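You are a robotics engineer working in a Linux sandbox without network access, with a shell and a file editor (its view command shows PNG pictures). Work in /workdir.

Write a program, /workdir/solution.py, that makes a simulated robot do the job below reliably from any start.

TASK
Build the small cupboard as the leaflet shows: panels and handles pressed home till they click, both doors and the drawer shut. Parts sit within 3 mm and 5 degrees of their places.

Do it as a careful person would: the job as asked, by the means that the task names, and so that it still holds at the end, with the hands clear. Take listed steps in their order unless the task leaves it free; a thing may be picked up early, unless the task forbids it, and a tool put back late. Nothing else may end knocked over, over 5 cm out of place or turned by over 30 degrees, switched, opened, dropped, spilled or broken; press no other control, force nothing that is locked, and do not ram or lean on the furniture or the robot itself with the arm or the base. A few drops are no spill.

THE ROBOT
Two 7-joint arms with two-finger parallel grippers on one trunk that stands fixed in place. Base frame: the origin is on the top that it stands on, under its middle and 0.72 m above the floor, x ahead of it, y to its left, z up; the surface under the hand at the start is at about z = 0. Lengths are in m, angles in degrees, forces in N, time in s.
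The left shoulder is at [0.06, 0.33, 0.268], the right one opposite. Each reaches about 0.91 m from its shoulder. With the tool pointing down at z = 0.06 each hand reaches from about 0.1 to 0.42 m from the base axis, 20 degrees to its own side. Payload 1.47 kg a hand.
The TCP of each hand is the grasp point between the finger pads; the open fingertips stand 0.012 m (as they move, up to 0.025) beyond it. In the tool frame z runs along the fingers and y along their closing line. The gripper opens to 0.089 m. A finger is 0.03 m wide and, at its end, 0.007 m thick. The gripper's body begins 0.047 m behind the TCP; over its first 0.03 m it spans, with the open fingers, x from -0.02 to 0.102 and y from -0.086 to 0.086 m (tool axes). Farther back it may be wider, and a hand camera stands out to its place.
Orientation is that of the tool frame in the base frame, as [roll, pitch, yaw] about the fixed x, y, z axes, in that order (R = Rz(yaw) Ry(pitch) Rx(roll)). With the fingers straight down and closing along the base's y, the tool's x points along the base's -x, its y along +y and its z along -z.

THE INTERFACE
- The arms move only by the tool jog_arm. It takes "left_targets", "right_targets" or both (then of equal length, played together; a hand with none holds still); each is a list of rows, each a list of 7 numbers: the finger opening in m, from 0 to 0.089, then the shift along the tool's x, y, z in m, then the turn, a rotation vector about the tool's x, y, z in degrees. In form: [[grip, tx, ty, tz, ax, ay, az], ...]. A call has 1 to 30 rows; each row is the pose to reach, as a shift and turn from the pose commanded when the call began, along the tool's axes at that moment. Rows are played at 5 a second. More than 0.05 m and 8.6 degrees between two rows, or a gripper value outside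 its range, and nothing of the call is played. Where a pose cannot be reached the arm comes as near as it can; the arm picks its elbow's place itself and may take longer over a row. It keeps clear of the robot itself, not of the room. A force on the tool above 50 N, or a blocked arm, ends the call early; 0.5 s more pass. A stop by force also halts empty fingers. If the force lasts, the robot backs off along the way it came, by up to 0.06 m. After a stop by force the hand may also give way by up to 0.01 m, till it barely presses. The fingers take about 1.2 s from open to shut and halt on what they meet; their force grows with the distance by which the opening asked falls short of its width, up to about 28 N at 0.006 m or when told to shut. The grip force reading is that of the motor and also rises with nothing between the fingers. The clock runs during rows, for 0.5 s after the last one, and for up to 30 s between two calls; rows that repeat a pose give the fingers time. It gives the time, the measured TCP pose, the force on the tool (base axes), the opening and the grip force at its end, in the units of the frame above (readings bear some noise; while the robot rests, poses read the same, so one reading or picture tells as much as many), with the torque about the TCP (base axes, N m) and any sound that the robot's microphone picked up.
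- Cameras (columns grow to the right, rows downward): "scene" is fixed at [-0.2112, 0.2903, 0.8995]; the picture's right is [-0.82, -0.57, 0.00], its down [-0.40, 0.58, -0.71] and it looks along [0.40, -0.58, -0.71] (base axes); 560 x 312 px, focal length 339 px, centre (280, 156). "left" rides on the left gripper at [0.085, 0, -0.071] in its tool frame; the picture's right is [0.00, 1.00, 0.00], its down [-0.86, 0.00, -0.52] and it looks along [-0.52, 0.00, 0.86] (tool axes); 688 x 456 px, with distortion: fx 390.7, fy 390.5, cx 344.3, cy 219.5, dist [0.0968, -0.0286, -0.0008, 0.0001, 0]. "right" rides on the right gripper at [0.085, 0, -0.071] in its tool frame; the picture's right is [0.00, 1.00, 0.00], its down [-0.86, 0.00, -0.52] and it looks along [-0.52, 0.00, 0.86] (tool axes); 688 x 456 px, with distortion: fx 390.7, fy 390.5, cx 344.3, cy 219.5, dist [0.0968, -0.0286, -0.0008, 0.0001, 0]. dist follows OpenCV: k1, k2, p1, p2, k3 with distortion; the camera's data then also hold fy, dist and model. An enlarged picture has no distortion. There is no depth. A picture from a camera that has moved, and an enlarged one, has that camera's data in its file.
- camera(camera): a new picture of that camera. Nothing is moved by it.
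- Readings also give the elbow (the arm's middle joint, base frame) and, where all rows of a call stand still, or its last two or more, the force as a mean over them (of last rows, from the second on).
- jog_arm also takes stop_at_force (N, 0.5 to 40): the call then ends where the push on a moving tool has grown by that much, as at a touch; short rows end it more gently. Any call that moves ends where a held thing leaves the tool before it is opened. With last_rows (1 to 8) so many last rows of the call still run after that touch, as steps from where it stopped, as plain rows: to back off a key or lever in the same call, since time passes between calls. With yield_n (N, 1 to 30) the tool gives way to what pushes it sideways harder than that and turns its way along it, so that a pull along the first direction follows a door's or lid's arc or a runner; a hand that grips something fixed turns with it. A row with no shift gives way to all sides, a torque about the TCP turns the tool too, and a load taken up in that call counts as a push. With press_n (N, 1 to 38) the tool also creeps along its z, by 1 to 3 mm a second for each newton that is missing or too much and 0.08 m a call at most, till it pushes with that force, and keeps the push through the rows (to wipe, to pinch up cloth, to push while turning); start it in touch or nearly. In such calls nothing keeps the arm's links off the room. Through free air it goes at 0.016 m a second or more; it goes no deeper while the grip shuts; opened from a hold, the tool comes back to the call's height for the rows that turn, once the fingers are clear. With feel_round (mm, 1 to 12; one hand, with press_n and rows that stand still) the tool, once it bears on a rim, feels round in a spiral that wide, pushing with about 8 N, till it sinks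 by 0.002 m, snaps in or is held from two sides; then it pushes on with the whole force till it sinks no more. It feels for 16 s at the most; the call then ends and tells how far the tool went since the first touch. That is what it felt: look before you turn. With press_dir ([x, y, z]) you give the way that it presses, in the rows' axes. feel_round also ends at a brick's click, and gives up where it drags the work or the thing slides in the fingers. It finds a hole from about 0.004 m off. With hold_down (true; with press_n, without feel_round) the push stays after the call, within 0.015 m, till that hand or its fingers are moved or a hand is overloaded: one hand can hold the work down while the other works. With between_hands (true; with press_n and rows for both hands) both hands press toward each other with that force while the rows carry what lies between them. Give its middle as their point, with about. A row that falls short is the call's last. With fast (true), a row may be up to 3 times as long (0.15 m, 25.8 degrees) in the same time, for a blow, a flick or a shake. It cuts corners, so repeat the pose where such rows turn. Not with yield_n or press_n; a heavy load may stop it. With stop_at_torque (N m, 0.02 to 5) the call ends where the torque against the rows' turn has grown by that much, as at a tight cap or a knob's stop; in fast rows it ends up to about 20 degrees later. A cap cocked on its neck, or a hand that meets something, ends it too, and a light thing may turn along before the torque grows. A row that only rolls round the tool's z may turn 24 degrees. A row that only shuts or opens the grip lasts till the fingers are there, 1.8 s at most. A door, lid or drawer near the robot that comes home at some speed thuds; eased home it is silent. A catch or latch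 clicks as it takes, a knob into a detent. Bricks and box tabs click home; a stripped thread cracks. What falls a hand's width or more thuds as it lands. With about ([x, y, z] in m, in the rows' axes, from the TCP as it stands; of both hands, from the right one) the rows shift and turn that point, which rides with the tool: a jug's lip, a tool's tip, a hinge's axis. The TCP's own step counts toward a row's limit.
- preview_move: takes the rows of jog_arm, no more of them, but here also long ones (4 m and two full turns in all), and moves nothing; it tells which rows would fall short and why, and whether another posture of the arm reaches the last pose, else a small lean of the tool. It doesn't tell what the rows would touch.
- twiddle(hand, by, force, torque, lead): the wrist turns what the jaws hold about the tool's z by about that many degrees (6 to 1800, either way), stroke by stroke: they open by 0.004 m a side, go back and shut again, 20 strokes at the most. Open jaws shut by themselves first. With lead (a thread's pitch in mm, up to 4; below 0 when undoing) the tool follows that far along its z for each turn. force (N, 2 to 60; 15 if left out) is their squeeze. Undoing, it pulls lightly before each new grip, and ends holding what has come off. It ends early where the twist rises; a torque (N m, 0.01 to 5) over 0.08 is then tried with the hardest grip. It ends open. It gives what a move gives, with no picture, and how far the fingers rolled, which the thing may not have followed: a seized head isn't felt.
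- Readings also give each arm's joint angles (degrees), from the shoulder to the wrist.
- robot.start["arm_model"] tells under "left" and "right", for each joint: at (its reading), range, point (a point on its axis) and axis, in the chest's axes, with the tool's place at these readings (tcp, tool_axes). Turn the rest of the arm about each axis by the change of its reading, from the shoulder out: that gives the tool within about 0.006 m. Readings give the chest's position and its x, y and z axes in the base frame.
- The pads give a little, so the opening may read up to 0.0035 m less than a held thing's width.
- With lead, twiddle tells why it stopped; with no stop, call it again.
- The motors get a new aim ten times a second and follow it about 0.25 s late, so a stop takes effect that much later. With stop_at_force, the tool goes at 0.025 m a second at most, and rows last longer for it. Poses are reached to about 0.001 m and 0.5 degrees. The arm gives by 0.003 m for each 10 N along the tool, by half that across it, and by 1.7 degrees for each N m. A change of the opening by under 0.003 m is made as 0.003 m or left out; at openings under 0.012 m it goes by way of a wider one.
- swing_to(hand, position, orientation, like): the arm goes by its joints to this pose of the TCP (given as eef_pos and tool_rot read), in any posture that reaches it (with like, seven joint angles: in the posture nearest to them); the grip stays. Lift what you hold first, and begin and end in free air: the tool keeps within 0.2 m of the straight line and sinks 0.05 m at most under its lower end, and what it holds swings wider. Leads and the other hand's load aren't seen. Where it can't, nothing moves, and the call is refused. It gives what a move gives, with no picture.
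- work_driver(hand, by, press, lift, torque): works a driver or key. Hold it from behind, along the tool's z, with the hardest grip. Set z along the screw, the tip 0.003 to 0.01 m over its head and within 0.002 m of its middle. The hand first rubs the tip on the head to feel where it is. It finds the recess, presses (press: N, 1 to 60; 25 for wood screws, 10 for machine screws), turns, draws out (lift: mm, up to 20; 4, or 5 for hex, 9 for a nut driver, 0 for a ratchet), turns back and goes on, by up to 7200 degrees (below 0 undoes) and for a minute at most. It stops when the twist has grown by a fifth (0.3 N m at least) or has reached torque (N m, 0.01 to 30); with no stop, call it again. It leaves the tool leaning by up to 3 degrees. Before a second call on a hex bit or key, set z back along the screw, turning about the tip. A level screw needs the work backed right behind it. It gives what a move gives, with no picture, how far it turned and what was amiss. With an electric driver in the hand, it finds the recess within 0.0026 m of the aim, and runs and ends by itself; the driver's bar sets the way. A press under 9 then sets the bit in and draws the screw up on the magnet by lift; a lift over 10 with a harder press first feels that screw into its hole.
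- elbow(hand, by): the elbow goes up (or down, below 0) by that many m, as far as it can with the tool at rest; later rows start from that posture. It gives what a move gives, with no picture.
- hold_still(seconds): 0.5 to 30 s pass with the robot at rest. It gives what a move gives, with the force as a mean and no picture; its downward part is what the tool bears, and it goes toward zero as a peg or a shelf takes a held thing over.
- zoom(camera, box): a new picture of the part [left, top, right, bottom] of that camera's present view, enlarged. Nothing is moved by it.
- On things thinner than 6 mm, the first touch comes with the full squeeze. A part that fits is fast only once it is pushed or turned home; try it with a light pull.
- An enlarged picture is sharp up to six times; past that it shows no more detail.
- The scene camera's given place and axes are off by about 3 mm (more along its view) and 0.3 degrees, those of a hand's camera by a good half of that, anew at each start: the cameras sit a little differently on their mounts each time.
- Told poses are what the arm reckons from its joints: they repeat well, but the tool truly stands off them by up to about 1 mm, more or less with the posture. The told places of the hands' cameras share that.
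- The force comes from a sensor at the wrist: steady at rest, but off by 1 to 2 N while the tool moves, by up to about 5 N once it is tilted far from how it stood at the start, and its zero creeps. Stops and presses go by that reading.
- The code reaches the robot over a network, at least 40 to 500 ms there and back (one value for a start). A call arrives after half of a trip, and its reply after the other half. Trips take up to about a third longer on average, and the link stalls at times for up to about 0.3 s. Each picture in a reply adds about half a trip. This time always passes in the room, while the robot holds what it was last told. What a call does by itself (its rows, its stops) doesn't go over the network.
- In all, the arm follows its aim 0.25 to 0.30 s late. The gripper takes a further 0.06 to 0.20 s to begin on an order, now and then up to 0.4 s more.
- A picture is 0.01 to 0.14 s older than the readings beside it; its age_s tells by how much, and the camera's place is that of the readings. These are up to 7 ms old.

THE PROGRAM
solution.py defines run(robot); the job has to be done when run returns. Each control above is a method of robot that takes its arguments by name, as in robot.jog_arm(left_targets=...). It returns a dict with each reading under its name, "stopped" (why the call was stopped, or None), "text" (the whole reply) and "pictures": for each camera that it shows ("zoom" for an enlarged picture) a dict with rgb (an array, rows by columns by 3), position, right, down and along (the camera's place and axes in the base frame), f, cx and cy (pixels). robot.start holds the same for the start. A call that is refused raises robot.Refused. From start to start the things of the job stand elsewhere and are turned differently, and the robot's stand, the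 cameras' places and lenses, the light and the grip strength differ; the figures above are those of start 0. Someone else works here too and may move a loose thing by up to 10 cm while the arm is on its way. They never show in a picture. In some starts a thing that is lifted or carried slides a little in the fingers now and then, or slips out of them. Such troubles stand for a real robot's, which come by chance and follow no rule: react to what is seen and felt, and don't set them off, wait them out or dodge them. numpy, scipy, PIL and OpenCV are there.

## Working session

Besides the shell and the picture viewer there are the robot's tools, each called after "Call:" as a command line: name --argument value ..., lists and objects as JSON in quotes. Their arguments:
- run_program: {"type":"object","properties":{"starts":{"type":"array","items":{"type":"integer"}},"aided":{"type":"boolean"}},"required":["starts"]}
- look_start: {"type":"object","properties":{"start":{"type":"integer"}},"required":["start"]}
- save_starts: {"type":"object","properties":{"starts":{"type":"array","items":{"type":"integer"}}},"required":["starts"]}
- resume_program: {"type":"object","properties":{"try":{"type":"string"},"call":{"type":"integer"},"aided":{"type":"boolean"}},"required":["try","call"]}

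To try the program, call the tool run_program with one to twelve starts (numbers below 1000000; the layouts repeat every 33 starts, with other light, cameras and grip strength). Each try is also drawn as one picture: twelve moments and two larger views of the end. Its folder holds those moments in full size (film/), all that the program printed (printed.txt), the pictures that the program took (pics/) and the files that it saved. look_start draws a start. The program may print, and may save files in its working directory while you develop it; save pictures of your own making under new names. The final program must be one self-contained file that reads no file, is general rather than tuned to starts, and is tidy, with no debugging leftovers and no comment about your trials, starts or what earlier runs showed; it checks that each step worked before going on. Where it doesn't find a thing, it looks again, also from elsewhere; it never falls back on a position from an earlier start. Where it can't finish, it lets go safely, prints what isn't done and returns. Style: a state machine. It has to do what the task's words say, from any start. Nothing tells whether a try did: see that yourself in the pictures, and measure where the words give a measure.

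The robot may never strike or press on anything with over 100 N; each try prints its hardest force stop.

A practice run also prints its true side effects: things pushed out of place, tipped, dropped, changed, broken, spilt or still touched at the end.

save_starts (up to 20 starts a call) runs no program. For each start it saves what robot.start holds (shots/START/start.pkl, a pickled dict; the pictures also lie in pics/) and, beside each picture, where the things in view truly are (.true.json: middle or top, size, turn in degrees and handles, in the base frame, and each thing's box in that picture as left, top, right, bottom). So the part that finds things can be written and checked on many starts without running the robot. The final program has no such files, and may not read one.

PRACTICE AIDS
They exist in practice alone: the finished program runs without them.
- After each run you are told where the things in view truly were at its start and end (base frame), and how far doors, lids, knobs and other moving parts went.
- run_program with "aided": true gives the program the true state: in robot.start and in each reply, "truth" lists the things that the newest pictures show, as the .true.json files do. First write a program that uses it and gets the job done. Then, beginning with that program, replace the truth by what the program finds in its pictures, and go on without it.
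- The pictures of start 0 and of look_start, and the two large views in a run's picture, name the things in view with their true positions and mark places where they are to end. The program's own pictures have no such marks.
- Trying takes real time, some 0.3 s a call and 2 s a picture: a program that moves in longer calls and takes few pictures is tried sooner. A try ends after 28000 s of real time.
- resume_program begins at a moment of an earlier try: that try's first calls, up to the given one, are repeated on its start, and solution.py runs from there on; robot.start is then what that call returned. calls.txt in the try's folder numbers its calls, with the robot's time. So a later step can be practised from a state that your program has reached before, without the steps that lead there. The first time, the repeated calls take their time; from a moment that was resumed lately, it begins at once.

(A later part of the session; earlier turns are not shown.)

```bash
cd /workdir && cat src/01_head.py src/02_shapes.py src/03_arm.py
```

```text
"""Builds the small cupboard in the order of its leaflet, with two arms and their hand cameras."""
from collections import Counter
from contextlib import suppress
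from dataclasses import dataclass, field, replace
from functools import cache
from itertools import product

import cv2
import numpy as np
from scipy.ndimage import uniform_filter1d
from scipy.optimize import least_squares
from scipy.spatial import ConvexHull
from scipy.spatial.transform import Rotation

MM = 1e-3
UP = np.array([0.0, 0.0, 1.0])


class Trouble(Exception):
    """A step did not work out."""
    weight = 1


class Impasse(Trouble):
    """A trouble that another try is unlikely to mend."""
    weight = 4


class Refusal(Trouble):
    """The robot does not make a move."""


# ---------------------------------------------------------------- frames (4 x 4 matrices)

def frame(position=(0, 0, 0), rotation=None):
    T = np.eye(4)
    T[:3, 3] = position
    if rotation is not None:
        T[:3, :3] = rotation
    return T


def shift(x=0.0, y=0.0, z=0.0):
    return frame((x, y, z))


def mm(x=0.0, y=0.0, z=0.0):
    return shift(x * MM, y * MM, z * MM)


def turn(axis, degrees):
    """A turn about one axis; an array of angles gives an array of frames."""
    angle = np.radians(degrees)
    i, j = {"x": (1, 2), "y": (2, 0), "z": (0, 1)}[axis]
    T = np.zeros(np.shape(angle) + (4, 4)) + np.eye(4)
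    T[..., i, i] = T[..., j, j] = np.cos(angle)
    T[..., j, i] = np.sin(angle)
    T[..., i, j] = -T[..., j, i]
    return T


def flat(x, y, yaw, z=0.0):
    return shift(x, y, z) @ turn("z", yaw)


def twist(v):
    """The frame of a shift and a rotation vector."""
    return frame(v[:3], cv2.Rodrigues(np.array(v[3:6], float))[0])


def inverse(T):
    return frame(-T[:3, :3].T @ T[:3, 3], T[:3, :3].T)


def apply(T, points):
    return np.asarray(points, float) @ T[:3, :3].T + T[:3, 3]


def rotation_vector(T):
    return Rotation.from_matrix(T[:3, :3]).as_rotvec()


def yaw_of(T):
    return np.degrees(np.arctan2(T[1, 0], T[0, 0]))


def tilt_of(T):
    return np.degrees(np.arccos(np.clip(T[2, 2], -1, 1)))


def euler_angles(T):
    """Roll, pitch and yaw in degrees."""
    rest = turn("z", -yaw_of(T)) @ T
    return [*np.degrees(np.arctan2([-rest[1, 2], -rest[2, 0]], [rest[1, 1], rest[0, 0]])).tolist(), float(yaw_of(T))]


def gap(A, B):
    """Distance (m) and angle (degrees) between two frames."""
    cosine = (np.trace(A[:3, :3].T @ B[:3, :3]) - 1) / 2
    return np.linalg.norm(A[:3, 3] - B[:3, 3]), np.degrees(np.arccos(np.clip(cosine, -1, 1)))


def line(A, B, step=0.03):
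    """Evenly spaced frames that lead from A to B, without A."""
    distance, angle = gap(A, B)
    count = int(max(1, np.ceil(distance / step), np.ceil(angle / 6)))
    spin = rotation_vector(inverse(A) @ B)
    return [frame(A[:3, 3] + share * (B[:3, 3] - A[:3, 3]), A[:3, :3] @ cv2.Rodrigues(share * spin)[0])
            for share in np.arange(1, count + 1) / count]


def wrap(degrees):
    return (degrees + 180) % 360 - 180


def unit(v):
    return v / np.maximum(np.linalg.norm(v, axis=-1, keepdims=True), 1e-12)


# ---------------------------------------------------------------- shapes (given in mm)

COLOURS = ("teal", "yellow", "pink", "grey", "paper", "dark")


@dataclass
class Piece:
    """A box or flat rectangular hole between two corners, or a round rod between two ends."""
    form: str
    colour: str
    ends: np.ndarray
    radius: float

    def moved(self, T):
        """The piece in another frame, whose axes have to be parallel to its own."""
        ends = apply(T, self.ends)
        return replace(self, ends=ends if self.form == "rod" else np.sort(ends, 0))

    def solid(self):
        """Middle, three axes, three half sizes, a rounding and the colour's number, as one row."""
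        a, b = self.ends
        if self.form == "rod":
            form = np.r_[axes_along(b - a).ravel(), max(np.linalg.norm(b - a) / 2 - self.radius, 0), 0, 0, self.radius]
        else:
            form = np.r_[np.eye(3).ravel(), (b - a) / 2, 0]
        return np.r_[(a + b) / 2, form, COLOURS.index(self.colour)]

    def spokes(self, count):
        """Directions all around a rod."""
        _, u, v = axes_along(self.ends[1] - self.ends[0])
        angles = np.arange(count)[:, None] * 2 * np.pi / count
        return np.cos(angles) * u + np.sin(angles) * v

    def corners(self):
        """Points whose hull is about the piece."""
        if self.form == "rod":
            return (self.ends[:, None] + self.radius * self.spokes(12)).reshape(-1, 3)
        return corners_of(self.ends)

    def skin(self, pitch):
        """Points all over the faces, each with its normal and the area that it stands for."""
        a, b = self.ends
        if self.form == "rod":
            points = between(a, b, pitch)
            for point, spoke in product(points, self.spokes(6)):
                yield point + self.radius * spoke, spoke, self.radius * np.linalg.norm(b - a) / len(points)
            return
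        lines = [between(p, q, pitch) for p, q in zip(a, b)]
        cell = (b - a) / [len(line) for line in lines]
        for k, side in product(range(3), (0, 1)) if self.form == "box" else [(2, 1)]:
            for point in product(*lines[:k], [self.ends[side, k]], *lines[k + 1:]):
                yield point, np.eye(3)[k] * (2 * side - 1), cell[k - 1] * cell[k - 2]

    def edges(self, pitch):
        """Points along the edges, each with its tangent, the normals of the faces that meet there, its
        rounding and its form."""
        if self.form == "rod":
            axis = unit(self.ends[1] - self.ends[0])
            for end, side in zip(self.ends, (-1, 1)):
                for point in between(*self.ends, pitch):
                    yield point, axis * side, UP, UP, self.radius, "rod"
                for spoke in self.spokes(int(2 * np.pi * self.radius / pitch)):
                    yield end + self.radius * spoke, np.cross(axis, spoke), axis * side, spoke, 0.0, "box"
        elif self.form == "hole":
            ring = corners_of(self.ends)[[6, 2, 0, 4]]
            for a, b in zip(ring, np.roll(ring, -1, 0)):
                for point in between(a, b, pitch * 0.6):
                    yield point, unit(a - b), UP, UP, 0.0, "hole"
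        else:
            inner, axes = self.ends + [[self.radius], [-self.radius]], np.eye(3)
            for k, i, j in product(range(3), (0, 1), (0, 1)):
                u, v = (k + 1) % 3, (k + 2) % 3
                a, b = inner.copy()
                a[u] = b[u] = inner[i, u]
                a[v] = b[v] = inner[j, v]
                for point in between(a, b, pitch):
                    yield point, axes[k], axes[u] * (2 * i - 1), axes[v] * (2 * j - 1), self.radius, "box"


def between(a, b, pitch):
    """The middles of the equal stretches from a to b."""
    return np.linspace(a, b, 2 * max(1, round(np.linalg.norm(b - a) / pitch)) + 1)[1::2]


def axes_along(direction):
    return np.linalg.svd([direction])[2]


def box(x, y, z, colour="teal", bevel=0.8):
    """A box by its three ranges; a single number stands for a range around zero."""
    ranges = [sorted(r) if np.ndim(r) else (-r, r) for r in (x, y, z)]
    return Piece("box", colour, np.array(ranges, float).T * MM, bevel * MM)


def rod(a, b, radius, colour="teal"):
    return Piece("rod", colour, np.array([a, b], float) * MM, radius * MM)


def hole(x, y, z, half_x, half_y, colour="dark"):
    return Piece("hole", colour, np.array([[x - half_x, y - half_y, z], [x + half_x, y + half_y, z]]) * MM, 0.0)


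def corners_of(bounds):
    return np.array([[bounds[i, 0], bounds[j, 1], bounds[k, 2]] for i, j, k in product((0, 1), repeat=3)])


def solids_of(*pieces):
    return np.array([p.solid() for p in pieces if p.form != "hole"])


class Shape:
    """A rigid set of pieces, with points on their edges and faces for matching it to pictures."""

    def __init__(self, *pieces, pitch=4.0):
        self.pieces = pieces
        self.solids = solids_of(*pieces)
        rows = [(*edge, p.colour) for p in pieces for edge in p.edges(pitch * MM)]
        (self.point, self.tangent, self.face_a, self.face_b,
         self.radius, self.form, self.colour) = map(np.array, zip(*rows))
        skin = [np.array(column) for column in zip(*[(*s, p.colour) for p in pieces for s in p.skin(2 * pitch * MM)])]
        outside = distances(skin[0] + 0.2 * MM * skin[1], self.solids).min(1) > 0
        self.skin, self.normal, self.area, self.skin_colour = (column[outside] for column in skin)
        self.extent = np.vstack([p.corners() for p in pieces])
        self.bounds = np.array([self.extent.min(0), self.extent.max(0)])
        self.corners = corners_of(self.bounds)
        self.middle = self.bounds.mean(0)


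# ---------------------------------------------------------------- distances between solids

def moved(solids, T):
    """The solids carried by a frame, or by each frame of an array."""
    T = np.reshape(T, (-1, 1, 4, 4))
    R = np.swapaxes(T[..., :3, :3], -1, -2)
    result = np.zeros((len(T), 1, 1)) + solids
    result[..., :3] = (solids[:, None, :3] @ R)[..., 0, :] + T[..., :3, 3]
    result[..., 3:12] = (solids[:, 3:12].reshape(-1, 3, 3) @ R).reshape(len(T), -1, 9)
    return result.reshape(-1, 17)


def grown(solids, margin):
    return solids + np.reshape(margin, (-1, 1)) * np.eye(17)[15]


def lowest(solids):
    return np.min(solids[:, 2] - np.sum(np.abs(solids[:, 5:12:3]) * solids[:, 12:15], 1) - solids[:, 15])


def distances(points, solids):
    """How far each point is from each solid."""
    local = np.einsum("sij,psj->psi", solids[:, 3:12].reshape(-1, 3, 3), points[:, None] - solids[:, :3])
    return np.linalg.norm(np.maximum(np.abs(local) - solids[:, 12:15], 0), axis=2) - solids[:, 15]


def clearance(a, b, enough=0.04):
    """The smallest gap between two sets of solids, below zero where they overlap."""
    reach_a, reach_b = (np.linalg.norm(s[:, 12:15], axis=1) + s[:, 15] for s in (a, b))
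    i, j = np.nonzero(np.linalg.norm(a[:, None, :3] - b[:, :3], axis=2) < reach_a[:, None] + reach_b + enough)
    if not len(i):
        return enough
    a, b = a[i], b[j]
    A, B = a[:, 3:12].reshape(-1, 3, 3), b[:, 3:12].reshape(-1, 3, 3)

    def closest(s, axes, p):
        local = np.einsum("kij,kj->ki", axes, p - s[:, :3])
        return s[:, :3] + np.einsum("kij,ki->kj", axes, np.clip(local, -s[:, 12:15], s[:, 12:15]))

    on_b = closest(b, B, closest(a, A, closest(b, B, a[:, :3])))
    crossed = np.cross(A[:, :, None], B[:, None]).reshape(-1, 9, 3)
    ways = unit(np.concatenate([A, B, crossed, (on_b - closest(a, A, on_b))[:, None]], 1) + 1e-9)
    gaps = np.abs(ways @ (b - a)[:, :3, None])
    for s, axes in ((a, A), (b, B)):
        gaps -= np.abs(ways @ np.swapaxes(axes, 1, 2)) @ s[:, 12:15, None] + s[:, 15, None, None]
    return min(enough, gaps.max(1).min())


# ---------------------------------------------------------------- the arms

LINKS = np.array([[0, 0, 0], [0, 0, 0], [0, 0, 293], [52.5, 0, 0], [-77.5, 0, 342.5], [0, 0, 0], [-76, 0, 97]]) * MM
FLANGE = shift(z=149.8 * MM) @ turn("z", 180)
DOWN = turn("y", 180)
CAMERA = shift(0.085, 0, -0.071) @ turn("y", -31.15) @ turn("z", 90)
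WIDE = 0.089
SELF_GAP = 0.021
PALM = solids_of(box(23, 52, (-85, -45)), box(37, 53, (-180, -85)), box((-57, -33), 20, (-118, -82)),
                 box((78, 114), 14, (-100, -62)), box((37, 80), 6, (-128, -92)))
JOINT_GIVE = np.array([3.0, 1.1, 1.3, 0.95, 1.3, 2.3, 2.0]) * 1e-3
TOOL_GIVE = np.array([0.12, 0.12, 0.25]) * MM


def link_solids(s):
    """The solids of the first six links, each in its own frame; the two arms mirror each other."""
    return [solids_of(rod((0, 0, -330), (0, 0, 50), 50), rod((0, -128 * s, 0), (0, 50 * s, 0), 50)),
            solids_of(rod((0, -80 * s, -52), (0, -62 * s, 190), 52), rod((0, 0, 90), (0, 0, 300), 47)),
            solids_of(rod((52.5, -85 * s, 0), (52.5, 112 * s, 0), 50)),
            solids_of(rod((10, 65 * s, -40), (-95, 25 * s, 140), 45), rod((-77.5, 0, 50), (-77.5, 0, 250), 45)),
            solids_of(rod((0, -45 * s, 0), (0, 90 * s, 0), 45), rod((0, 20 * s, -170), (0, 75 * s, -20), 30)),
            solids_of(rod((42, 0, -5), (-118, 0, 15), 42), rod((-76, 0, -42), (-76, 0, 112), 42))]


def fingertips(opening):
    """How far the fingertips stand beyond the TCP."""
    return np.interp(opening, [0, 0.02, 0.035, 0.06, WIDE], [24.3, 25.3, 24.6, 20.9, 12.0]) * MM


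def finger_pieces(opening):
    """The two fingers' plates and ribs, and then their links."""
    half, tip = opening / 2 / MM, fingertips(opening) / MM
    parts = ((16, 0, 7, 42, 0), (8.5, 0, 14, 42, 8), (13, 3, 26, 70, 42), (6, 20, min(52, 87 - half), 95, 54))
    return [box(x, (s * (half + inner), s * (half + outer)), (tip - back, tip - front))
            for x, inner, outer, back, front in parts for s in (-1, 1)]


def finger_solids(opening):
    return solids_of(*finger_pieces(opening))


def hand_solids(opening):
    return np.vstack([finger_solids(opening), PALM])


HAND_SIZE = len(hand_solids(0))


@dataclass
class Lens:
    """What is learnt about a hand camera: its error on its mount and its colour balance."""
    mount: np.ndarray = field(default_factory=lambda: np.zeros(6))
    balance: np.ndarray = None
    calibrated: bool = False


class Arm:
    """One arm: its geometry, its latest readings and its plain moves."""

    def __init__(self, robot, side):
        self.robot, self.side = robot, side
        model = robot.start["arm_model"][side]
        self.limits = np.array(model["range"]).T + [[7], [-7]]
        self.shoulder = np.add(robot.start["chest position"], model["point"][0])
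        self.signs = np.where(np.arange(7) % 2, 1, np.sign(model["axis"][0][2]))
        self.solids = link_solids(np.sign(self.shoulder[1]))
        self.lens = Lens()
        self.load = None
        self.heard = ""
        self._read(robot.start)
        self.aim = self.pose
        self.opening = min(self.width, WIDE)

    # ---- geometry

    def frames(self, joints):
        """The frames of the seven links and of the tool."""
        angles = np.moveaxis(np.asarray(joints) * self.signs, -1, 0)
        result = [frame(self.shoulder)]
        for k, (link, angle) in enumerate(zip(LINKS, angles)):
            result.append(result[-1] @ frame(link) @ turn("zy"[k % 2], angle))
        return result[1:] + [result[-1] @ FLANGE]

    def _posture(self, pose, roll, swivel):
        """Joint angles for given angles of the last and the third joint, and how far the forearm
        then is from standing square to the wrist's axis."""
        wrist = pose @ inverse(FLANGE) @ turn("z", -roll) @ frame(-LINKS[6])
        x, y, z = np.moveaxis(wrist[..., :3, 3] - self.shoulder, -1, 0)
        upper, fore = complex(*(LINKS[2] + LINKS[3])[::-2]), complex(*LINKS[4][::-2])
        with np.errstate(invalid="ignore"):
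            bend = np.arccos((x * x + y * y + z * z - abs(upper) ** 2 - abs(fore) ** 2) / (2 * abs(upper * fore)))
            elbow = np.where(bend > 0.25, bend, np.nan) + np.angle(upper / fore)
            span = upper + fore * np.exp(1j * elbow)
            aside, ahead = span.imag * np.sin(np.radians(swivel)), span.imag * np.cos(np.radians(swivel))
            out = np.sqrt(x * x + y * y - aside * aside)
        angles = [np.degrees(np.arctan2(y, x) - np.arctan2(aside, out)),
                  wrap(np.degrees(np.arctan2(out, z) - np.arctan2(ahead, span.real))), swivel, np.degrees(elbow)]
        forearm = turn("z", angles[0]) @ turn("y", angles[1]) @ turn("z", swivel) @ turn("y", angles[3])
        rest = np.swapaxes(forearm[..., :3, :3], -1, -2) @ wrist[..., :3, :3]
        angles += [np.degrees(np.arctan2(-rest[..., 0, 1], rest[..., 1, 1])),
                   np.degrees(np.arctan2(-rest[..., 2, 0], rest[..., 2, 2])), roll]
        return np.stack(np.broadcast_arrays(*angles), -1) * self.signs, rest[..., 2, 1]

    def postures(self, pose):
        """Joint angles that reach a pose, the most relaxed first."""
        rolls, swivels = np.arange(-170.0, 171, 5), np.arange(-90.0, 91, 15)
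        miss = self._posture(pose, rolls[:, None], swivels)[1]
        i, j = np.nonzero(miss[:-1] * miss[1:] <= 0)
        share = miss[i, j] / (miss[i, j] - miss[i + 1, j] + 1e-12)
        joints, miss = self._posture(pose, rolls[i] + 5 * share, swivels[j])
        joints = joints[np.all((joints > self.limits[0]) & (joints < self.limits[1]), 1) & (np.abs(miss) < 0.02)]
        return joints[np.argsort(strain(joints))]

    def links(self, joints, first=0):
        """The solids of the links from the given one on."""
        frames = self.frames(joints)
        return np.vstack([moved(self.solids[k], frames[k]) for k in range(first, 6)])

    def fits(self, joints, hand, obstacles, caution=1.0):
        """Whether in all these postures the links are clear of the obstacles, and the arm of itself."""
        frames = self.frames(joints)
        hand = np.vstack([hand[:HAND_SIZE], grown(hand[HAND_SIZE:], (3 * MM - SELF_GAP) * caution)])
        for k in (0, 1, 3):
            back = np.linalg.inv(frames[k])
            ends = [moved(hand, back @ frames[7])] + [moved(self.solids[j], back @ frames[j]) for j in range(k + 4, 6)]
            if clearance(np.vstack(ends), self.solids[k], 0.05) < SELF_GAP * caution:
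                return False
        return clearance(self.links(joints, 1), obstacles, 0.03) > 0.01 * caution

    def hand(self):
        """The solids of the hand and its load, in the tool's frame."""
        if self.load is None:
            return hand_solids(self.opening)
        return np.vstack([hand_solids(self.width), moved(self.load.thing.kind.shape.solids, self.load.seat)])

    def holding(self, pose):
        """The tool's pose that brings the load to this one."""
        return pose @ inverse(self.load.seat)

    def height(self, pose):
        """How far the load stands above this pose."""
        return (self.pose @ self.load.seat - pose)[2, 3]

    def give(self, force):
        """How far the TCP yields to a force on it."""
        frames = self.frames(self.joints)
        axes = np.array([T[:3, 2 - k % 2] for k, T in enumerate(frames[:7])])
        levers = np.cross(axes, frames[7][:3, 3] - np.array([T[:3, 3] for T in frames[:7]]))
        tool = self.pose[:3, :3]
        return levers.T @ (JOINT_GIVE * (levers @ force)) + tool @ (TOOL_GIVE * (tool.T @ force))

    # ---- moves

    def _read(self, reply):
        def get(name):
            return np.array(reply[f"{self.side}_{name}"], float)

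        self.pose = frame(get("eef_pos"), Rotation.from_euler("xyz", get("tool_rot"), degrees=True).as_matrix())
        self.joints, self.width = get("joint angles"), float(get("width"))
        self.force = get("mean force" if f"{self.side}_mean force" in reply else "ft_force")
        self.torque, self.stopped = get("torque"), reply.get("stopped")
        self.heard += str(reply.get("heard") or "")

    def _call(self, control, **arguments):
        try:
            self._read(getattr(self.robot, control)(**arguments))
        except self.robot.Refused as refusal:
            raise Refusal(f"the {self.side} arm cannot move as asked ({refusal})") from None
        if self.stopped:
            self.aim = self.pose
        if self.load is not None and self.width < self.load.grasp.width - 5 * MM:
            thing, self.load = self.load.thing, None
            thing.pose, thing.lost = shift(*self.pose[:2, 3]), True
            raise Trouble(f"the {thing.kind.name} slipped out of the fingers")

    def swing(self, joints, pose=None):
        """Turns all joints evenly to these angles: in stages, and by rows where a swing is refused."""
        stages = int(np.max(np.abs(joints - self.joints) / [70, 50, 70, 70, 70, 70, 400])) + 1
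        for stage in np.linspace(self.joints, joints, stages + 1)[1:]:
            goal = pose if pose is not None and np.allclose(stage, joints) else self.frames(stage)[7]
            try:
                self._call("swing_to", hand=self.side, position=goal[:3, 3].tolist(), orientation=euler_angles(goal),
                           like=stage.tolist())
            except Refusal:
                self.trace([*self.frames(np.linspace(self.joints, stage, 8)[1:-1])[7], goal])
            if self.stopped:
                raise Trouble(f"the {self.side} arm was stopped on its way ({self.stopped})")
            self.aim = goal

    def jog(self, poses, **options):
        """Plays the poses as rows, and tells whether all of them were played."""
        for start in range(0, len(poses), 30):
            part = poses[start:start + 30]
            steps = [inverse(self.aim) @ pose for pose in part]
            rows = [[self.opening, *T[:3, 3].tolist(), *np.degrees(rotation_vector(T)).tolist()] for T in steps]
            self._call("jog_arm", **{f"{self.side}_targets": rows}, **options)
            if self.stopped:
                return False
            self.aim = part[-1]
        return True

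    def trace(self, poses, step=0.03):
        """Moves in straight lines from pose to pose."""
        if not self.jog([T for a, b in zip([self.aim, *poses], poses) for T in line(a, b, step)] + [poses[-1]]):
            raise Trouble(f"the {self.side} arm was stopped on its way ({self.stopped})")
        if gap(self.pose, self.aim)[0] > 0.012 + MM * np.linalg.norm(self.force):
            self.aim = self.pose
            raise Trouble(f"the {self.side} arm falls short of its goal")

    def slide(self, goal, step=0.03):
        self.trace([goal], step)

    def feel(self, goal, force=3.0, step=2 * MM):
        """Moves slowly towards the goal, and tells whether the hand met something on its way."""
        return not self.jog(line(self.aim, goal, step) + [goal], stop_at_force=force)

    def nudge(self, goal, step=1.5 * MM, force=1.2):
        """The same for things that slide under a light push: the force is read at rest after each step."""
        way, rest = unit((goal - self.aim)[:3, 3]), self.force
        for pose in line(self.aim, goal, step):
            self.slide(pose)
            if (rest - self.force) @ way > force:
                return True
        return False

    def settle(self, goal, step=0.03):
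        """Moves to the goal and makes up for most of what the arm falls short of it."""
        self.slide(goal, step)
        if gap(self.pose, goal)[0] > 0.5 * MM:
            self.slide(frame(0.6 * (goal - self.pose)[:3, 3]) @ self.aim)

    def grip(self, opening):
        if abs(opening - self.opening) > 0.5 * MM:
            self.opening = float(opening)
            self.jog([self.aim] * 2)

    def picture(self, points=None, margin=20):
        """An undistorted picture of the part of the camera's view that holds these points."""
        area = np.array([[0.0, 0.0], [688.0, 456.0]])
        if points is not None:
            local = apply(inverse(self.pose @ CAMERA), points)
            slopes = np.clip(local[:, :2] / np.maximum(local[:, 2:], 0.01), -1.2, 1.2)
            square = np.sum(slopes * slopes, 1, keepdims=True)
            pixels = [344, 220] + 391 * slopes * (1 + 0.097 * square - 0.029 * square * square)
            area = np.clip([pixels.min(0) - margin, pixels.max(0) + margin], area[0] + [[0], [60]],
                           area[1] - [[60], [0]])
        return self.robot.zoom(camera=self.side, box=area.ravel().tolist())["pictures"]["zoom"]


def strain(joints):
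    """How far postures are from a relaxed one."""
    return (np.abs(joints[..., 2]) + 0.5 * np.abs(joints[..., 4]) + 0.1 * np.abs(joints[..., 6])
            + np.maximum(0, 55 - joints[..., 3]) + np.maximum(0, joints[..., 3] - 160)) / 100


def nearest(choices, joints, most):
    """The postures in which no joint is farther than `most` from the given angles, the nearest first."""
    apart = np.abs(choices - joints)
    return choices[[k for k in np.argsort(apart.sum(1)) if apart[k].max() < most]]
```

```bash
cd /workdir && cat src/04_parts.py
```

```text
# ---------------------------------------------------------------- the parts

@dataclass
class Grasp:
    """Where the tool stands on a part, and the part's width between the fingers."""
    tool: np.ndarray
    width: float
    opening: float
    cost: float


def grasps(point, down, closing, width, bite, tilts=(0,), cost=0.0, room=24):
    """Grasps at a point of a part (mm). The fingers come along `down`, tilted about their closing
    line and `room` wider than the part, and their tips pass the point by `bite`."""
    upright = frame(np.array(point) * MM, np.array([np.cross(closing, down), closing, down]).T)
    width *= MM
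    result = []
    for flip, tilt in product((0, 180), tilts):
        slope = np.tan(np.radians(tilt))
        aside = np.clip(bite * (1 / slope - slope) / 2, -8, 8) if tilt else 0
        corner = shift(15.5 * MM * np.sign(tilt), 0, -fingertips(width))
        tool = upright @ turn("z", flip) @ shift(-aside * MM, 0, bite * MM) @ turn("y", tilt) @ corner
        result.append(Grasp(tool, width, min(width + room * MM, WIDE), cost + abs(tilt) / 25))
    return result


class Kind:
    """A kind of thing: its shape, its grasps, and the turns that leave it the same."""

    def __init__(self, name, shape, holds=(), twins=()):
        self.name, self.shape, self.twins = name, shape, [np.eye(4), *twins]
        self.grasps = [g for g in holds if clearance(moved(hand_solids(g.opening), g.tool), shape.solids) > 0]

    def rests(self, margin=0.15):
        """The ways in which it can lie on the table, with this margin against toppling."""
        solids = self.shape.solids
        centre = np.average(solids[:, :3], 0, np.prod(solids[:, 12:15] + solids[:, 15:16], 1))
        points, result = self.shape.extent, []
        for *normal, offset in ConvexHull(points).equations:
            rest = shift(z=-offset) @ frame(rotation=Rotation.align_vectors([-UP], [normal])[0].as_matrix())
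            placed, middle = apply(rest, points), apply(rest, centre)
            sides = ConvexHull(placed[placed[:, 2] < 0.7 * MM, :2], qhull_options="QJ").equations
            steady = -np.max(sides @ [*middle[:2], 1]) > margin * middle[2]
            if steady and all(rest[2, :3] @ (other @ twin)[2, :3] < 0.985 for other in result for twin in self.twins):
                result.append(rest)
        return result

    def laid(self, rest, point, yaw):
        """The pose in which it rests with its middle over a point."""
        return flat(*point[:2], yaw) @ frame(-apply(rest, self.shape.middle) * [1, 1, 0]) @ rest


X, Y, Z = np.eye(3)
BOTH = (-1, 1)
LEANS = (0, -25, 25, -45, 45)
HALF_TURN = [turn("z", 180)]


def slots(back, side):
    return ([hole(s * back, 52, 22, 8.3, 2.85) for s in BOTH]
            + [hole(s * 82, t * side, 22, 2.85, 8.3) for s in BOTH for t in BOTH])


def panel(name, half, height, tabs):
    shape = Shape(box(half, 5, (0, height)), box(15, 2.5, (height - 1, height + 8)),
                  *[box((s * tabs - 8, s * tabs + 8), 2.5, (-8, 1)) for s in BOTH])
    holds = grasps((0, 0, height), -Z, Y, 10, 34, LEANS[:3])
    holds += [g for s in BOTH for g in grasps((28 * s, 0, height), -Z, Y, 10, 30, LEANS, cost=0.8, room=16)]
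    holds += [g for s in BOTH for g in grasps((0, 0, height + 17), s * Y, X, 30, 3.7, cost=3)]
    holds += [g for s, t in product(BOTH, BOTH) for g in grasps((tabs * t, 0, -17), s * Y, X, 16, 3.7, cost=5, room=14)]
    return Kind(name, shape, holds, HALF_TURN)


def door(name, s):
    """A door whose hinge is towards s times x."""
    shape = Shape(box((-42 * s, 37 * s), 5, (0, 93.4)), box((-42 * s, -35.7 * s), 5, (92, 99.4)),
                  box((1.2 * s, 37 * s), 5, (92, 99.4)), rod((37 * s, 0, 0.5), (37 * s, 0, 99.4), 5),
                  rod((37 * s, 0, -7), (37 * s, 0, 106.5), 2.85),
                  box((-36.5 * s, 30.7 * s), (-5.3, -4), (7.3, 76.8), "pink", 0.2), pitch=3)
    holds = grasps((0, 0, 99.4), -Z, Y, 10, 36, LEANS[:3])
    holds += [g for t in BOTH for g in grasps((22 * t, 0, 99.4), -Z, Y, 10, 34, LEANS[3:], cost=0.8, room=16)]
    holds += [g for t in BOTH for z in (75, 25) for g in grasps((0, 0, z), t * Y, X, 84, 3.7, (0, -45, 45), cost=3)]
    return Kind(name, shape, holds)


def yellow(*arguments):
    return box(*arguments, "yellow", 0.5)


PLINTH = Kind("plinth", Shape(box(90, 60, (0, 22)), box(16, (-47.5, -43.5), (21, 27)), *slots(56, 28),
                              *[hole(s * 80, -53, 22, 3.3, 3.3) for s in BOTH]))
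SHELF = Kind("shelf", Shape(box(90, 60, (0, 22)), box(6, (-33, 40), (21, 30)), *slots(36, 17)),
             grasps((0, 0, 26), -Z, X, 12, 3, LEANS[:3]))
TOP = Kind("top", Shape(box(90, 60, (0, 14)), box(50, 11, (13, 24)), yellow(86, (-60.7, -59), (4, 10)),
                        *[rod((s * 40, 0, 20), (s * 40, 0, 32), 3.8) for s in BOTH]),
           grasps((0, 0, 19), -Z, Y, 22, 4, LEANS[:3]))
PLAIN_BOARD = Kind("board", Shape(box(90, 60, (0, 20))), (), HALF_TURN)
TALL_BACK = panel("tall back", 87, 100, 56)
TALL_SIDE = panel("tall side", 45.5, 100, 28)
LOW_BACK = panel("low back", 87, 55, 36)
LOW_SIDE = panel("low side", 45.5, 55, 17)
LEFT_DOOR, RIGHT_DOOR = door("left door", -1), door("right door", 1)
CLIP = Kind("door handle",
            Shape(yellow(18, 8.1, (13, 18)), *[yellow(18, (5.4 * s, 8.1 * s), (0, 14)) for s in BOTH],
                  yellow(15, (-23, -19), (0, 5.3)), *[yellow((11 * s, 15 * s), (-22, -7), (0, 5.3)) for s in BOTH],
                  pitch=2),
            grasps((0, 0, 12), -Z, Y, 16.2, 5, LEANS)
            + [g for down in (-Z, Z, -Y, Y) for g in grasps((0, 0, 9), down, X, 36, 6, LEANS, cost=1)]
            + [g for s in BOTH for g in grasps((-10 * s, 0, 13), s * X, Y, 16.2, 6, LEANS, cost=1)])
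HANDLE = Kind("carrying handle",
              Shape(rod((-31, 0, 34.2), (31, 0, 34.2), 5.9, "yellow"),
                    *[rod((40 * s, 0, 0), (40 * s, 0, 13.3), 8.9, "yellow") for s in BOTH],
                    *[rod((40 * s, 0, 6), (40 * s, 0, 27), 5.9, "yellow") for s in BOTH],
                    *[rod((40 * s, 0, 27), (32 * s, 0, 34.5), 5.9, "yellow") for s in BOTH], pitch=2),
              grasps((0, 0, 34.2), -Z, Y, 12, 9, LEANS[:3])
              + [g for s in BOTH for _, down, closing in [turn("x", 7.2 * s)[:3, :3].T]
                 for g in grasps((0, 0, 34.2), s * down, closing, 12, 4.8, LEANS[:3], room=16)],
              HALF_TURN)
DRAWER = Kind("drawer",
              Shape(box(87, (0, 8), (0, 54.3)), box(76, (7, 104.5), (0, 12), bevel=2),
                    box(75, (102, 104.5), (0, 52)), *[box((73.5 * s, 76 * s), (7, 103.5), (0, 52)) for s in BOTH],
                    yellow(25.5, (-19.5, -14), (25, 30.5)),
                    *[yellow((20 * s, 25.5 * s), (-18, 1), (25, 30.5)) for s in BOTH]),
              grasps((0, 4, 43), -Z, Y, 8, 10.5, LEANS[:3], room=16)
              + [g for down in (-Z, Z, Y) for g in grasps((0, -12, 28), down, X, 51, 6, (0, -45, 45), cost=3)])
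LEAFLET = Kind("leaflet", Shape(box(210, (0, 3), (0, 282), "paper"), pitch=12))
LEAFLET_REST = turn("x", -20)

POCKETS = [(TALL_BACK, 0, 110), (TALL_SIDE, -62, 55), (TALL_SIDE, 62, 55), (LEFT_DOOR, -62, 0),
           (RIGHT_DOOR, 62, 0), (LOW_BACK, 0, -55), (LOW_SIDE, -62, -110), (LOW_SIDE, 62, -110)]
POCKETS = [(kind, mm(x, y, 16)) for kind, x, y in POCKETS]
RACKED = [kind for kind, _ in POCKETS]
DOORS = (LEFT_DOOR, RIGHT_DOOR)
INSERT = Kind("insert", Shape(box(122.8, 128.6, (0, 8), "grey"), *[
    piece.moved(shift(*pocket[:2, 3])) for kind, pocket in POCKETS for half in [kind.shape.bounds[1, 0] / MM]
    for piece in (box(half + 6.5, 12, (7, 26.4), "grey"), hole(0, 0, 26.4, half + 1.3, 6.4, "grey"))], pitch=8))


def pockets_for(kind):
    """All the frames in the insert in which a part can stand. The long pockets have a pad where a low
    side has its tabs."""
    length = kind.shape.bounds[1, 0] - MM if kind in RACKED else np.inf
    return [pocket @ twin for own, pocket in POCKETS for twin in (np.eye(4), *HALF_TURN)
            if length < own.shape.bounds[1, 0] and not (kind is LOW_SIDE and own in (TALL_BACK, LOW_BACK))]


def joined(members, pitch=4.0):
    """One shape of several (kind, frame) pairs."""
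    return Shape(*[piece.moved(T) for kind, T in members for piece in kind.shape.pieces], pitch=pitch)


FULL_RACK = Kind("rack", joined([(INSERT, np.eye(4))] + POCKETS, pitch=6))
```

```bash
cd /workdir && cat src/05_vision.py
```

```text
# ---------------------------------------------------------------- pictures and edge fitting

CONTRASTS = np.array([[0.1, 0.1, 0.1], [-0.5, 0.5, 0], [0, -0.5, 0.5]]).T


class View:
    """An enlarged picture with its camera. `blind` marks where the robot itself is in the way."""

    def __init__(self, picture, lens, fingers, others):
        self.rgb = np.asarray(picture["rgb"])
        self.told = frame(picture["position"], np.array([picture[k] for k in ("right", "down", "along")]).T)
        self.focal = picture["f"]
        self.centre = np.array([picture["cx"], picture["cy"]]) - 0.5
        self.size = np.array(self.rgb.shape[1::-1])
        self.lens = lens
        if lens.balance is None:
            black = self.rgb[self.cover(fingers[:4], -1.5 * MM)]
            black = black[black.sum(1) <= np.median(black.sum(1))].mean(0) + 1
            lens.balance = black.mean() / black
        self.image = cv2.GaussianBlur(np.float32(self.rgb * lens.balance), (0, 0), 0.8)
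        plain = cv2.medianBlur(np.uint8(np.hypot(*tints(self.image)) < 0.09), 5)
        plain = cv2.dilate(plain, np.ones((9, 9))) > 0
        self.blind = (self.cover(fingers, 2 * MM) & plain) | self.cover(others, 10 * MM)

    @property
    def pose(self):
        return self.told @ twist(self.lens.mount)

    def project(self, points, pose=None):
        local = apply(inverse(self.pose if pose is None else pose), points)
        return self.centre + self.focal * local[..., :2] / np.maximum(local[..., 2:], 1e-3)

    def on_plane(self, pixels, height):
        """Where the rays through these pixels meet a level plane."""
        pose = self.pose
        rays = np.insert((np.asarray(pixels, float) - self.centre) / self.focal, 2, 1, axis=-1) @ pose[:3, :3].T
        return pose[:3, 3] + rays * (height - pose[2, 3]) / np.minimum(rays[..., 2:], -1e-3)

    def shows(self, points, margin=4):
        """Which points lie within the picture and clear of the robot."""
        pixels = self.project(points)
        inside = np.all((pixels >= margin) & (pixels <= self.size - 1 - margin), axis=-1)
        x, y = np.moveaxis(np.clip(pixels, 0, self.size - 1).astype(int), -1, 0)
        return inside & ~self.blind[y, x]

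    def sample(self, image, pixels):
        x, y = np.moveaxis(np.asarray(pixels, np.float32), -1, 0)
        return cv2.remap(image, x, y, cv2.INTER_LINEAR, borderMode=cv2.BORDER_REPLICATE)

    def cover(self, solids, grow=0.0):
        """The pixels that these solids cover."""
        mask = np.zeros(self.rgb.shape[:2], np.uint8)
        pose, signs = self.pose, corners_of(np.array([[-1] * 3, [1] * 3]))
        for solid in solids:
            corners = solid[:3] + signs * (solid[12:15] + solid[15] + grow) @ solid[3:12].reshape(3, 3)
            if np.all((corners - pose[:3, 3]) @ pose[:3, 2] > 5 * MM):
                cv2.fillConvexPoly(mask, cv2.convexHull(np.int32(self.project(corners, pose))), 1)
        return mask > 0

    def grain(self, point):
        """The size of a pixel at the distance of a point."""
        return np.linalg.norm(point - self.told[:3, 3]) / self.focal


def tints(image):
    """How much greener than red, and how much bluer than green, the pixels are."""
    r, g, b = np.moveaxis(image, -1, 0)
    return (g - r) / (g + r + 8), (b - g) / (b + g + 8)


def likeness(colour, image):
    """From -1 for pixels that are clearly not of a colour to 1 for those that clearly are."""
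    green, blue = tints(image)
    if colour == "yellow":
        margin = np.minimum(np.minimum(1.6 * green - blue - 0.09, -0.19 - blue), 0.01 - green)
    elif colour == "pink":
        margin = np.minimum(-0.08 - green, blue)
    elif colour == "grey":
        margin = 0.07 - np.hypot(1.5 * green + 0.02, blue + 0.02)
    elif colour == "paper":
        return -likeness("wood", image)
    elif colour == "wood":
        margin = np.minimum(np.minimum(-0.015 - green, -0.06 - blue), blue + 0.28)
    else:
        margin = green - 0.025
    return np.clip(margin / 0.025, -1, 1)


def hidden(points, eye, solids, shrink=0.7 * MM, colours=None):
    """Which points lie in or behind these solids, or behind those of their own colour."""
    axes, half = solids[:, 3:12].reshape(-1, 3, 3), solids[:, 12:15] + 0.7 * solids[:, 15:16] - shrink
    start = np.tensordot(points, axes, (1, 2)) - np.einsum("sij,sj->si", axes, solids[:, :3])
    way = np.tensordot(eye - points, axes, (1, 2)) + 1e-12
    middle, span = -start / way, np.abs(half / way)
    near, far = (middle - span).max(2), (middle + span).min(2)
    alike = True if colours is None else colours[:, None] == np.take(COLOURS, solids[:, 16].astype(int))
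    return np.any((near < far) & (far > 0) & (near < 1) & alike, axis=1)


def outline(shape, pose, eye, others):
    """The edge points that show from `eye`: their indices, places and outward directions."""
    local_eye = apply(inverse(pose), eye)
    sight = unit(local_eye - shape.point)
    outward = unit(np.cross(shape.tangent, sight))
    facing_a, facing_b = np.sum(shape.face_a * sight, 1), np.sum(shape.face_b * sight, 1)
    is_box = shape.form == "box"
    outward[is_box & (np.sum(outward * (shape.face_a + shape.face_b), 1) < 0)] *= -1
    shows = np.where(is_box, facing_a * facing_b < 0, (shape.form == "rod") | (facing_a > 0.2))
    k = np.flatnonzero(shows & (np.abs(np.sum(shape.tangent * sight, 1)) < 0.97))
    place = shape.point + outward * shape.radius[:, None]
    beside = place + outward * 1.2 * MM
    inner = hidden((beside + sight)[k], (beside - sight)[k], shape.solids, 0, shape.colour[k])
    k = k[(shape.form[k] == "hole") | ~inner]
    k = k[~hidden(place[k], local_eye, shape.solids) & ~hidden(apply(pose, beside[k]), eye, others)]
    return k, place[k], outward[k]


def find_edges(view, shape, pose, reach, others):
    """Searches across the expected outline, `reach` to either side, for the true one.

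    Gives the outline's points, the pixels found for them, the outline's normals in the picture
    (scaled to metres) and the number of points that were looked for.
    """
    eye = view.pose[:3, 3]
    index, place, outward = outline(shape, pose, eye, others)
    world = apply(pose, place)
    keep = view.shows(world)
    index, place, outward, world = index[keep], place[keep], outward[keep], world[keep]
    if len(index) < 3:
        return place[:0], np.zeros((0, 2)), np.zeros((0, 2)), 0
    pixels = view.project(world)
    along = unit(view.project(apply(pose, place + shape.tangent[index] * 0.1 * MM)) - pixels)
    across = view.project(apply(pose, place + outward * 0.1 * MM)) - pixels
    across = unit(across - along * np.sum(across * along, 1, keepdims=True))
    scale = ((world - eye) @ view.pose[:3, 2]) / view.focal
    half = int(np.ceil(reach / np.median(scale))) + 5
    steps = np.arange(-half, half + 1.0)
    line = pixels[:, None] + across[:, None] * steps[:, None]
    profile = np.mean([view.sample(view.image, line + along[:, None] * t) for t in (-3, -1.5, 0, 1.5, 3)], 0)
    light = uniform_filter1d(profile.mean(2), 9, 1)[:, 1:-1] + 8
    change = np.linalg.norm((profile[:, 2:] - profile[:, :-2]) @ CONTRASTS, axis=2)
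    ours = np.zeros(profile.shape[:2], bool)
    for colour in set(shape.colour[index]):
        ours |= (shape.colour[index] == colour)[:, None] & (likeness(colour, profile) > -1)
    ours = np.roll(ours, 3, 1)[:, 1:-1]
    score = change / light * np.where(ours, 1, 0.15) * np.exp(-0.5 * (steps[1:-1] * scale[:, None] / reach) ** 2)
    score[:, 1:-1] *= (change[:, 1:-1] >= change[:, 2:]) & (change[:, 1:-1] >= change[:, :-2])
    best = 3 + np.argmax(score[:, 3:-3], 1)
    rows = np.arange(len(best))
    before, peak, after = (change[rows, best + k] for k in (-1, 0, 1))
    offset = steps[best + 1] + 0.5 * (before - after) / np.minimum(before - 2 * peak + after, -1e-6)
    good = score[rows, best] > 0.02
    found = pixels + across * offset[:, None]
    return place[good], found[good], (across * scale[:, None])[good], len(index)


ON_TABLE = (1, 1, 0, 0, 0, 1)
FREE = (1, 1, 1, 1, 1, 1)
FINE = (4, 2, 1, 0.6)
WIDER = (12, 7, *FINE)
GOOD = 0.88
STRIDE = np.repeat([20 * MM, np.radians(10)], 3)


def fit(shape, pose, views, others, freedom=ON_TABLE, axes=None, reaches=FINE, start=None, calibrate=False):
    """Moves a shape until its outline lies on the edges in the pictures.

    `freedom` tells how far it may plausibly shift from the pose along and turn about `axes` (level ones
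    through its middle, if none are given), 1 standing for 20 mm or 10 degrees. With `calibrate` the
    camera's mount is fitted as well. Gives the pose and the share of the outline that was found.
    """
    axes = frame(apply(pose, shape.middle)) if axes is None else axes
    spread = STRIDE * freedom
    loose = np.flatnonzero(spread)
    mount = views[0].lens.mount
    mount_spread = np.repeat([1.5 * MM, np.radians(0.2)], 3)
    away = inverse(axes) @ (pose if start is None else start) @ inverse(pose) @ axes
    x = np.r_[np.r_[away[:3, 3], rotation_vector(away)][loose] / spread[loose], mount / mount_spread if calibrate else []]

    def placed(x):
        v = np.zeros(6)
        v[loose] = x[:len(loose)] * spread[loose]
        return axes @ twist(v) @ inverse(axes) @ pose

    def misses(x):
        T = placed(x)
        cameras = [v.told @ twist(x[-6:] * mount_spread) if calibrate else v.pose for v in views]
        return np.concatenate([np.sum((v.project(apply(T, place), camera) - found) * normal, 1)
                               for v, camera, (place, found, normal, _) in zip(views, cameras, edges)])

    def costs(x):
        m = misses(x) / tolerance
        return np.r_[np.sign(m) * np.sqrt(np.log1p(m * m)), 3 * x * min(1, 0.3 * MM / tolerance)]

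    for reach in reaches:
        edges = [find_edges(v, shape, placed(x), reach * MM, others) for v in views]
        if sum(len(e[0]) for e in edges) < 8:
            return pose, 0.0
        tolerance = max(0.4 * reach, 0.25) * MM
        x = x + least_squares(lambda change: costs(x + change), 0 * x, method="lm", max_nfev=25 * len(x),
                              xtol=1e-4, ftol=1e-5).x
        if calibrate:
            mount[:] = x[-6:] * mount_spread
    distance = np.linalg.norm(axes[:3, 3] - views[0].told[:3, 3])
    return placed(x), np.sum(np.abs(misses(x)) < max(reaches[-1] * MM, distance / 350)) / sum(e[3] for e in edges)


def agreement(shape, pose, views, others, plain=1.0):
    """How well the pictures show the shape's colours and dark holes where they should be, from -1 to 1.
    It is scaled by `plain` where only one of several colours would show."""
    seen = {}
    world, solids = apply(pose, shape.skin), np.vstack([moved(shape.solids, pose), others])
    for view in views:
        sight = unit(view.pose[:3, 3] - world)
        k = np.flatnonzero(view.shows(world) & (np.sum(sight @ pose[:3, :3] * shape.normal, 1) > 0.25))
        k = k[~hidden((world + sight * 0.5 * MM)[k], view.pose[:3, 3], solids, 0)]
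        for colour in set(shape.skin_colour[k]):
            pixels = view.project(world[k[shape.skin_colour[k] == colour]])[None]
            if colour == "dark":
                around = cv2.medianBlur(view.rgb[..., 1], 2 * int(9 * MM / view.grain(world[0])) + 3)
                ratio = view.sample(view.rgb[..., 1], pixels) / (view.sample(around, pixels) + 1.0)
                values = np.clip(8 * (0.75 - ratio), -1, 1)
            else:
                values = likeness(colour, view.sample(view.image, pixels))
            seen.setdefault(colour, []).extend(values[0])
    shares = [(np.mean(values), min(len(values), 12)) for values in seen.values()]
    scale = plain if len(seen) == 1 < len(set(shape.skin_colour)) else 1.0
    return scale * np.average([s for s, _ in shares], weights=[n for _, n in shares]) if seen else 0.0


class Overlap:
    """Tells for many poses at once how much of its colours a shape covers in the pictures. Other colours
    count against it, and what the known solids account for counts little."""

    def __init__(self, shape, views, known):
        area = np.cumsum(shape.area * (shape.skin_colour != "dark"))
        k = np.searchsorted(area, np.arange(400) * 0.618034 % 1 * area[-1], "right")
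        self.points, self.normals = np.float32(shape.skin[k].T), np.float32(shape.normal[k].T)
        colours, self.layer = np.unique(shape.skin_colour[k], return_inverse=True)
        self.views, self.maps = views, []
        for view in views:
            alike = np.array([likeness(colour, view.image) for colour in colours])
            for layer, colour in zip(alike, colours):
                theirs = known[np.isin(known[:, 16], [COLOURS.index(colour), COLOURS.index("paper")])]
                layer[view.cover(theirs, 1.5 * MM) & (layer > 0)] *= 0.2
            alike = np.where(alike > 0, alike, np.minimum(alike.max(0), 0)) * ~view.blind
            self.maps.append(np.array([np.pad(cv2.blur(layer, (5, 5)), 1) for layer in alike]))

    @staticmethod
    def pixels(view, x, y, depth):
        return tuple(np.clip(view.centre[k] + 1.5 + view.focal * p / depth, 0, view.size[k] + 1).astype(int)
                     for k, p in ((1, y), (0, x)))

    def at(self, points):
        """How much the pictures speak for any of the colours at these points."""
        local = [apply(inverse(view.pose), points).T for view in self.views]
        return sum(maps.max(0)[self.pixels(view, x, y, np.maximum(z, 0.01))]
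                   for view, maps, (x, y, z) in zip(self.views, self.maps, local))

    def __call__(self, poses):
        total = 0
        for view, maps in zip(self.views, self.maps):
            local = np.float32(inverse(view.pose) @ poses)[:, :3]
            points = local[..., :3] @ self.points + local[..., 3:]
            depth = np.maximum(points[:, 2], 0.01)
            facing = np.maximum(-np.sum(local[..., :3] @ self.normals * points, 1), 0) / depth
            total += np.mean(facing * maps[(self.layer, *self.pixels(view, points[:, 0], points[:, 1], depth))], 1)
        return total


def posed(shape, middles, rotations):
    """The poses that put a shape's middle at these points, turned in these ways."""
    poses = np.tile(np.eye(4), (len(rotations), 1, 1))
    poses[:, :3, :3], poses[:, :3, 3] = rotations, middles - rotations @ shape.middle
    return poses


def hunt(shape, poses, overlap, freedom, axes=None, keep=3):
    """Shakes poses about, ever more gently, and gives the few that end up with the best overlap."""
    random, R = np.random.default_rng(0), np.eye(3) if axes is None else axes[:3, :3]
    poses = np.array(poses)
    scores = overlap(poses)
    for scale in np.geomspace(1, 0.05, 14):
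        best = np.argsort(-scores)[:max(keep, min(int(0.7 * len(poses)), 200))]
        poses = poses[best]
        tries = np.repeat(poses, max(6, 120 // len(poses)), 0)
        steps = scale * STRIDE * freedom * random.normal(size=(len(tries), 6)) * (random.random((len(tries), 6)) < 0.6)
        spins = Rotation.from_rotvec(steps[:, 3:] @ R.T)
        middles = tries[:, :3] @ np.r_[shape.middle, 1]
        pivots = middles if axes is None else axes[:3, 3]
        middles = pivots + spins.apply(middles - pivots) + steps[:, :3] @ R.T
        tries = posed(shape, middles, spins.as_matrix() @ tries[:, :3, :3]).reshape(len(poses), -1, 4, 4)
        tries = np.concatenate([poses[:, None], tries], 1)
        results = overlap(tries.reshape(-1, 4, 4)).reshape(len(poses), -1)
        poses, scores = tries[np.arange(len(poses)), results.argmax(1)], results.max(1)
    return list(poses[np.argsort(-scores)[:keep]])


def judged(shape, pose, views, others, *arguments):
    """A fitted pose and its merit, which is 1 where the outline and the colours match all over."""
    pose, share = fit(shape, pose, views, others, *arguments)
    return (2 * share + agreement(shape, pose, views, others)) / 3, pose


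def locate(shape, guess, views, others, freedom=ON_TABLE, axes=None):
    """The merit and the pose of the best match of a shape that should be near the guess."""
    best = judged(shape, guess, views, others, freedom, axes)
    if best[0] < GOOD:
        rough = hunt(shape, [guess] * 8, Overlap(shape, views, others), freedom, axes)
        for reaches, start in product((WIDER, FINE), (rough[0], guess, rough[-1])):
            merit, pose = judged(shape, guess, views, others, freedom, axes, reaches, start)
            best = (merit, pose) if merit > best[0] + 0.02 else best
            if best[0] > GOOD:
                break
    return best


def seek(shape, near, radius, views, others, upright=False):
    """The merit and the pose of the best match of a shape around a point, however it lies or leans."""
    random, best, known = np.random.default_rng(0), (0.0, None), others
    turns = turn("z", np.arange(4) * 90)[:, :3, :3] if upright else Rotation.create_group("O").as_matrix()
    freedom = np.array(ON_TABLE if upright else FREE) * [*[min(1, np.ptp(shape.bounds) / 0.1)] * 3, 2, 2, 2]
    for _ in range(4):
        overlap = Overlap(shape, views, known)
        points = near + random.normal(size=(60000, 3)) * radius / 2
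        points[:, 2] = shape.middle[2] if upright else 0.25 * random.random(len(points)) ** 3
        points = points[np.argsort(-overlap.at(points) - 0.3 * len(views) * random.random(len(points)))[:400]]
        spins = turn("z", random.uniform(0, 90, 2000))[:, :3, :3] @ random.choice(turns, 2000)
        rough = hunt(shape, posed(shape, np.tile(points, (5, 1)), spins), overlap, freedom)[0]
        twins = posed(shape, apply(rough, shape.middle), rough[:3, :3] @ turns)
        for start in hunt(shape, twins, overlap, 0.4 * freedom, keep=8):
            if apply(start, shape.corners)[:, 2].min() > -0.03:
                found = judged(shape, start, views, others, freedom, None, WIDER if upright else WIDER[1:])
                best = max(best, found, key=lambda pair: pair[0])
        if best[0] > 0.75:
            break
        known = np.vstack([known, grown(moved(shape.solids, rough), 0.02)])
    return best


def ground(low, high, cell):
    """A grid of points on the table."""
    x, y = np.meshgrid(*[np.arange(a, b + cell / 2, cell) for a, b in zip(low, high)])
    return np.dstack([x, y, 0 * x])


def evidence(views, colour, points, known=()):
    """How far the pictures speak for a colour at a grid of points, leaving out what the known solids cover."""
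    total = weight = np.zeros(points.shape[:2], np.float32)
    for view in views:
        usable = np.pad(~(view.blind | view.cover(known, 2 * MM))[1:-1, 1:-1], 1).astype(np.float32)
        pixels = view.project(points)
        counts = view.sample(usable, pixels)
        total, weight = total + counts * view.sample(likeness(colour, view.image), pixels), weight + counts
    return total / np.maximum(weight, 1)


def search(shape, rest, views, region, known=(), count=3):
    """The places within a convex region of the table where the colours in the pictures best match the
    shape as seen from above, each with its score."""
    solids = moved(shape.solids, rest)
    extent = apply(rest, shape.extent)
    middle, height = (extent.min(0) + extent.max(0)) / 2 * [1, 1, 0], extent[:, 2].max()
    radius = np.linalg.norm((extent - middle)[:, :2], axis=1).max()
    cell = np.clip(radius / 20, 2.5 * MM, 8 * MM)
    half = np.ones(2) * (int(radius / cell) + 5) * cell
    patch, table = ground(-half, half, cell), ground(region.min(0) - radius, region.max(0) + radius, cell)
    top, colours = np.zeros(patch.shape[:2]), np.full(patch.shape[:2], "", object)
    names = np.array([p.colour for p in shape.pieces if p.form != "hole"], object)
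    for z in np.linspace(0, height, 25)[1:] - 0.5 * MM:
        apart = distances((patch + middle + z * UP).reshape(-1, 3), solids).reshape(*top.shape, -1)
        inside = apart.min(2) < max(0.5 * MM, height / 100)
        top[inside], colours[inside] = np.ceil(z / height * 6) * height / 6, names[apart.argmin(2)][inside]
    seen = cache(lambda colour, z: evidence(views, colour, table + z * UP, known))
    layers, main = [], names[0]
    for colour in set(colours[top > 0]):
        share = (colours == colour) / (np.sum(colours == colour) + 30)
        layers += [(seen(colour, z), share * (top == z)) for z in set(top[colours == colour])]
    away = cv2.distanceTransform(np.uint8(top == 0), cv2.DIST_L2, 3)
    ring = (away > 1) & (away < 4)
    layers.append((-np.minimum(seen(main, 0.0), seen(main, np.median(top[top > 0]))), ring / ring.sum()))
    weight = sum(kernel.sum() for _, kernel in layers)
    yaws = np.arange(0, 360, 10 if radius < 0.06 else 5)
    scores = np.zeros((len(yaws), *table.shape[:2]), np.float32)
    for (k, yaw), (image, kernel) in product(enumerate(yaws), layers):
        spin = cv2.getRotationMatrix2D((len(patch) // 2,) * 2, -float(yaw), 1)
        scores[k] += cv2.filter2D(image, -1, cv2.warpAffine(np.float32(kernel / weight), spin, kernel.shape),
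                                  borderType=cv2.BORDER_CONSTANT)
    scores[:, np.max(np.insert(table[..., :2], 2, 1, axis=2) @ ConvexHull(region).equations.T, 2) > 0] = -1
    result = []
    for _ in range(count):
        k, i, j = np.unravel_index(np.argmax(scores), scores.shape)
        result.append((scores[k, i, j], flat(*table[i, j, :2], yaws[k]) @ frame(-middle) @ rest))
        near = np.linalg.norm(table - table[i, j], axis=2) < 0.6 * radius
        scores[np.abs(wrap(yaws - yaws[k]))[:, None, None] * near < 45 * near] = -1
    return result
```

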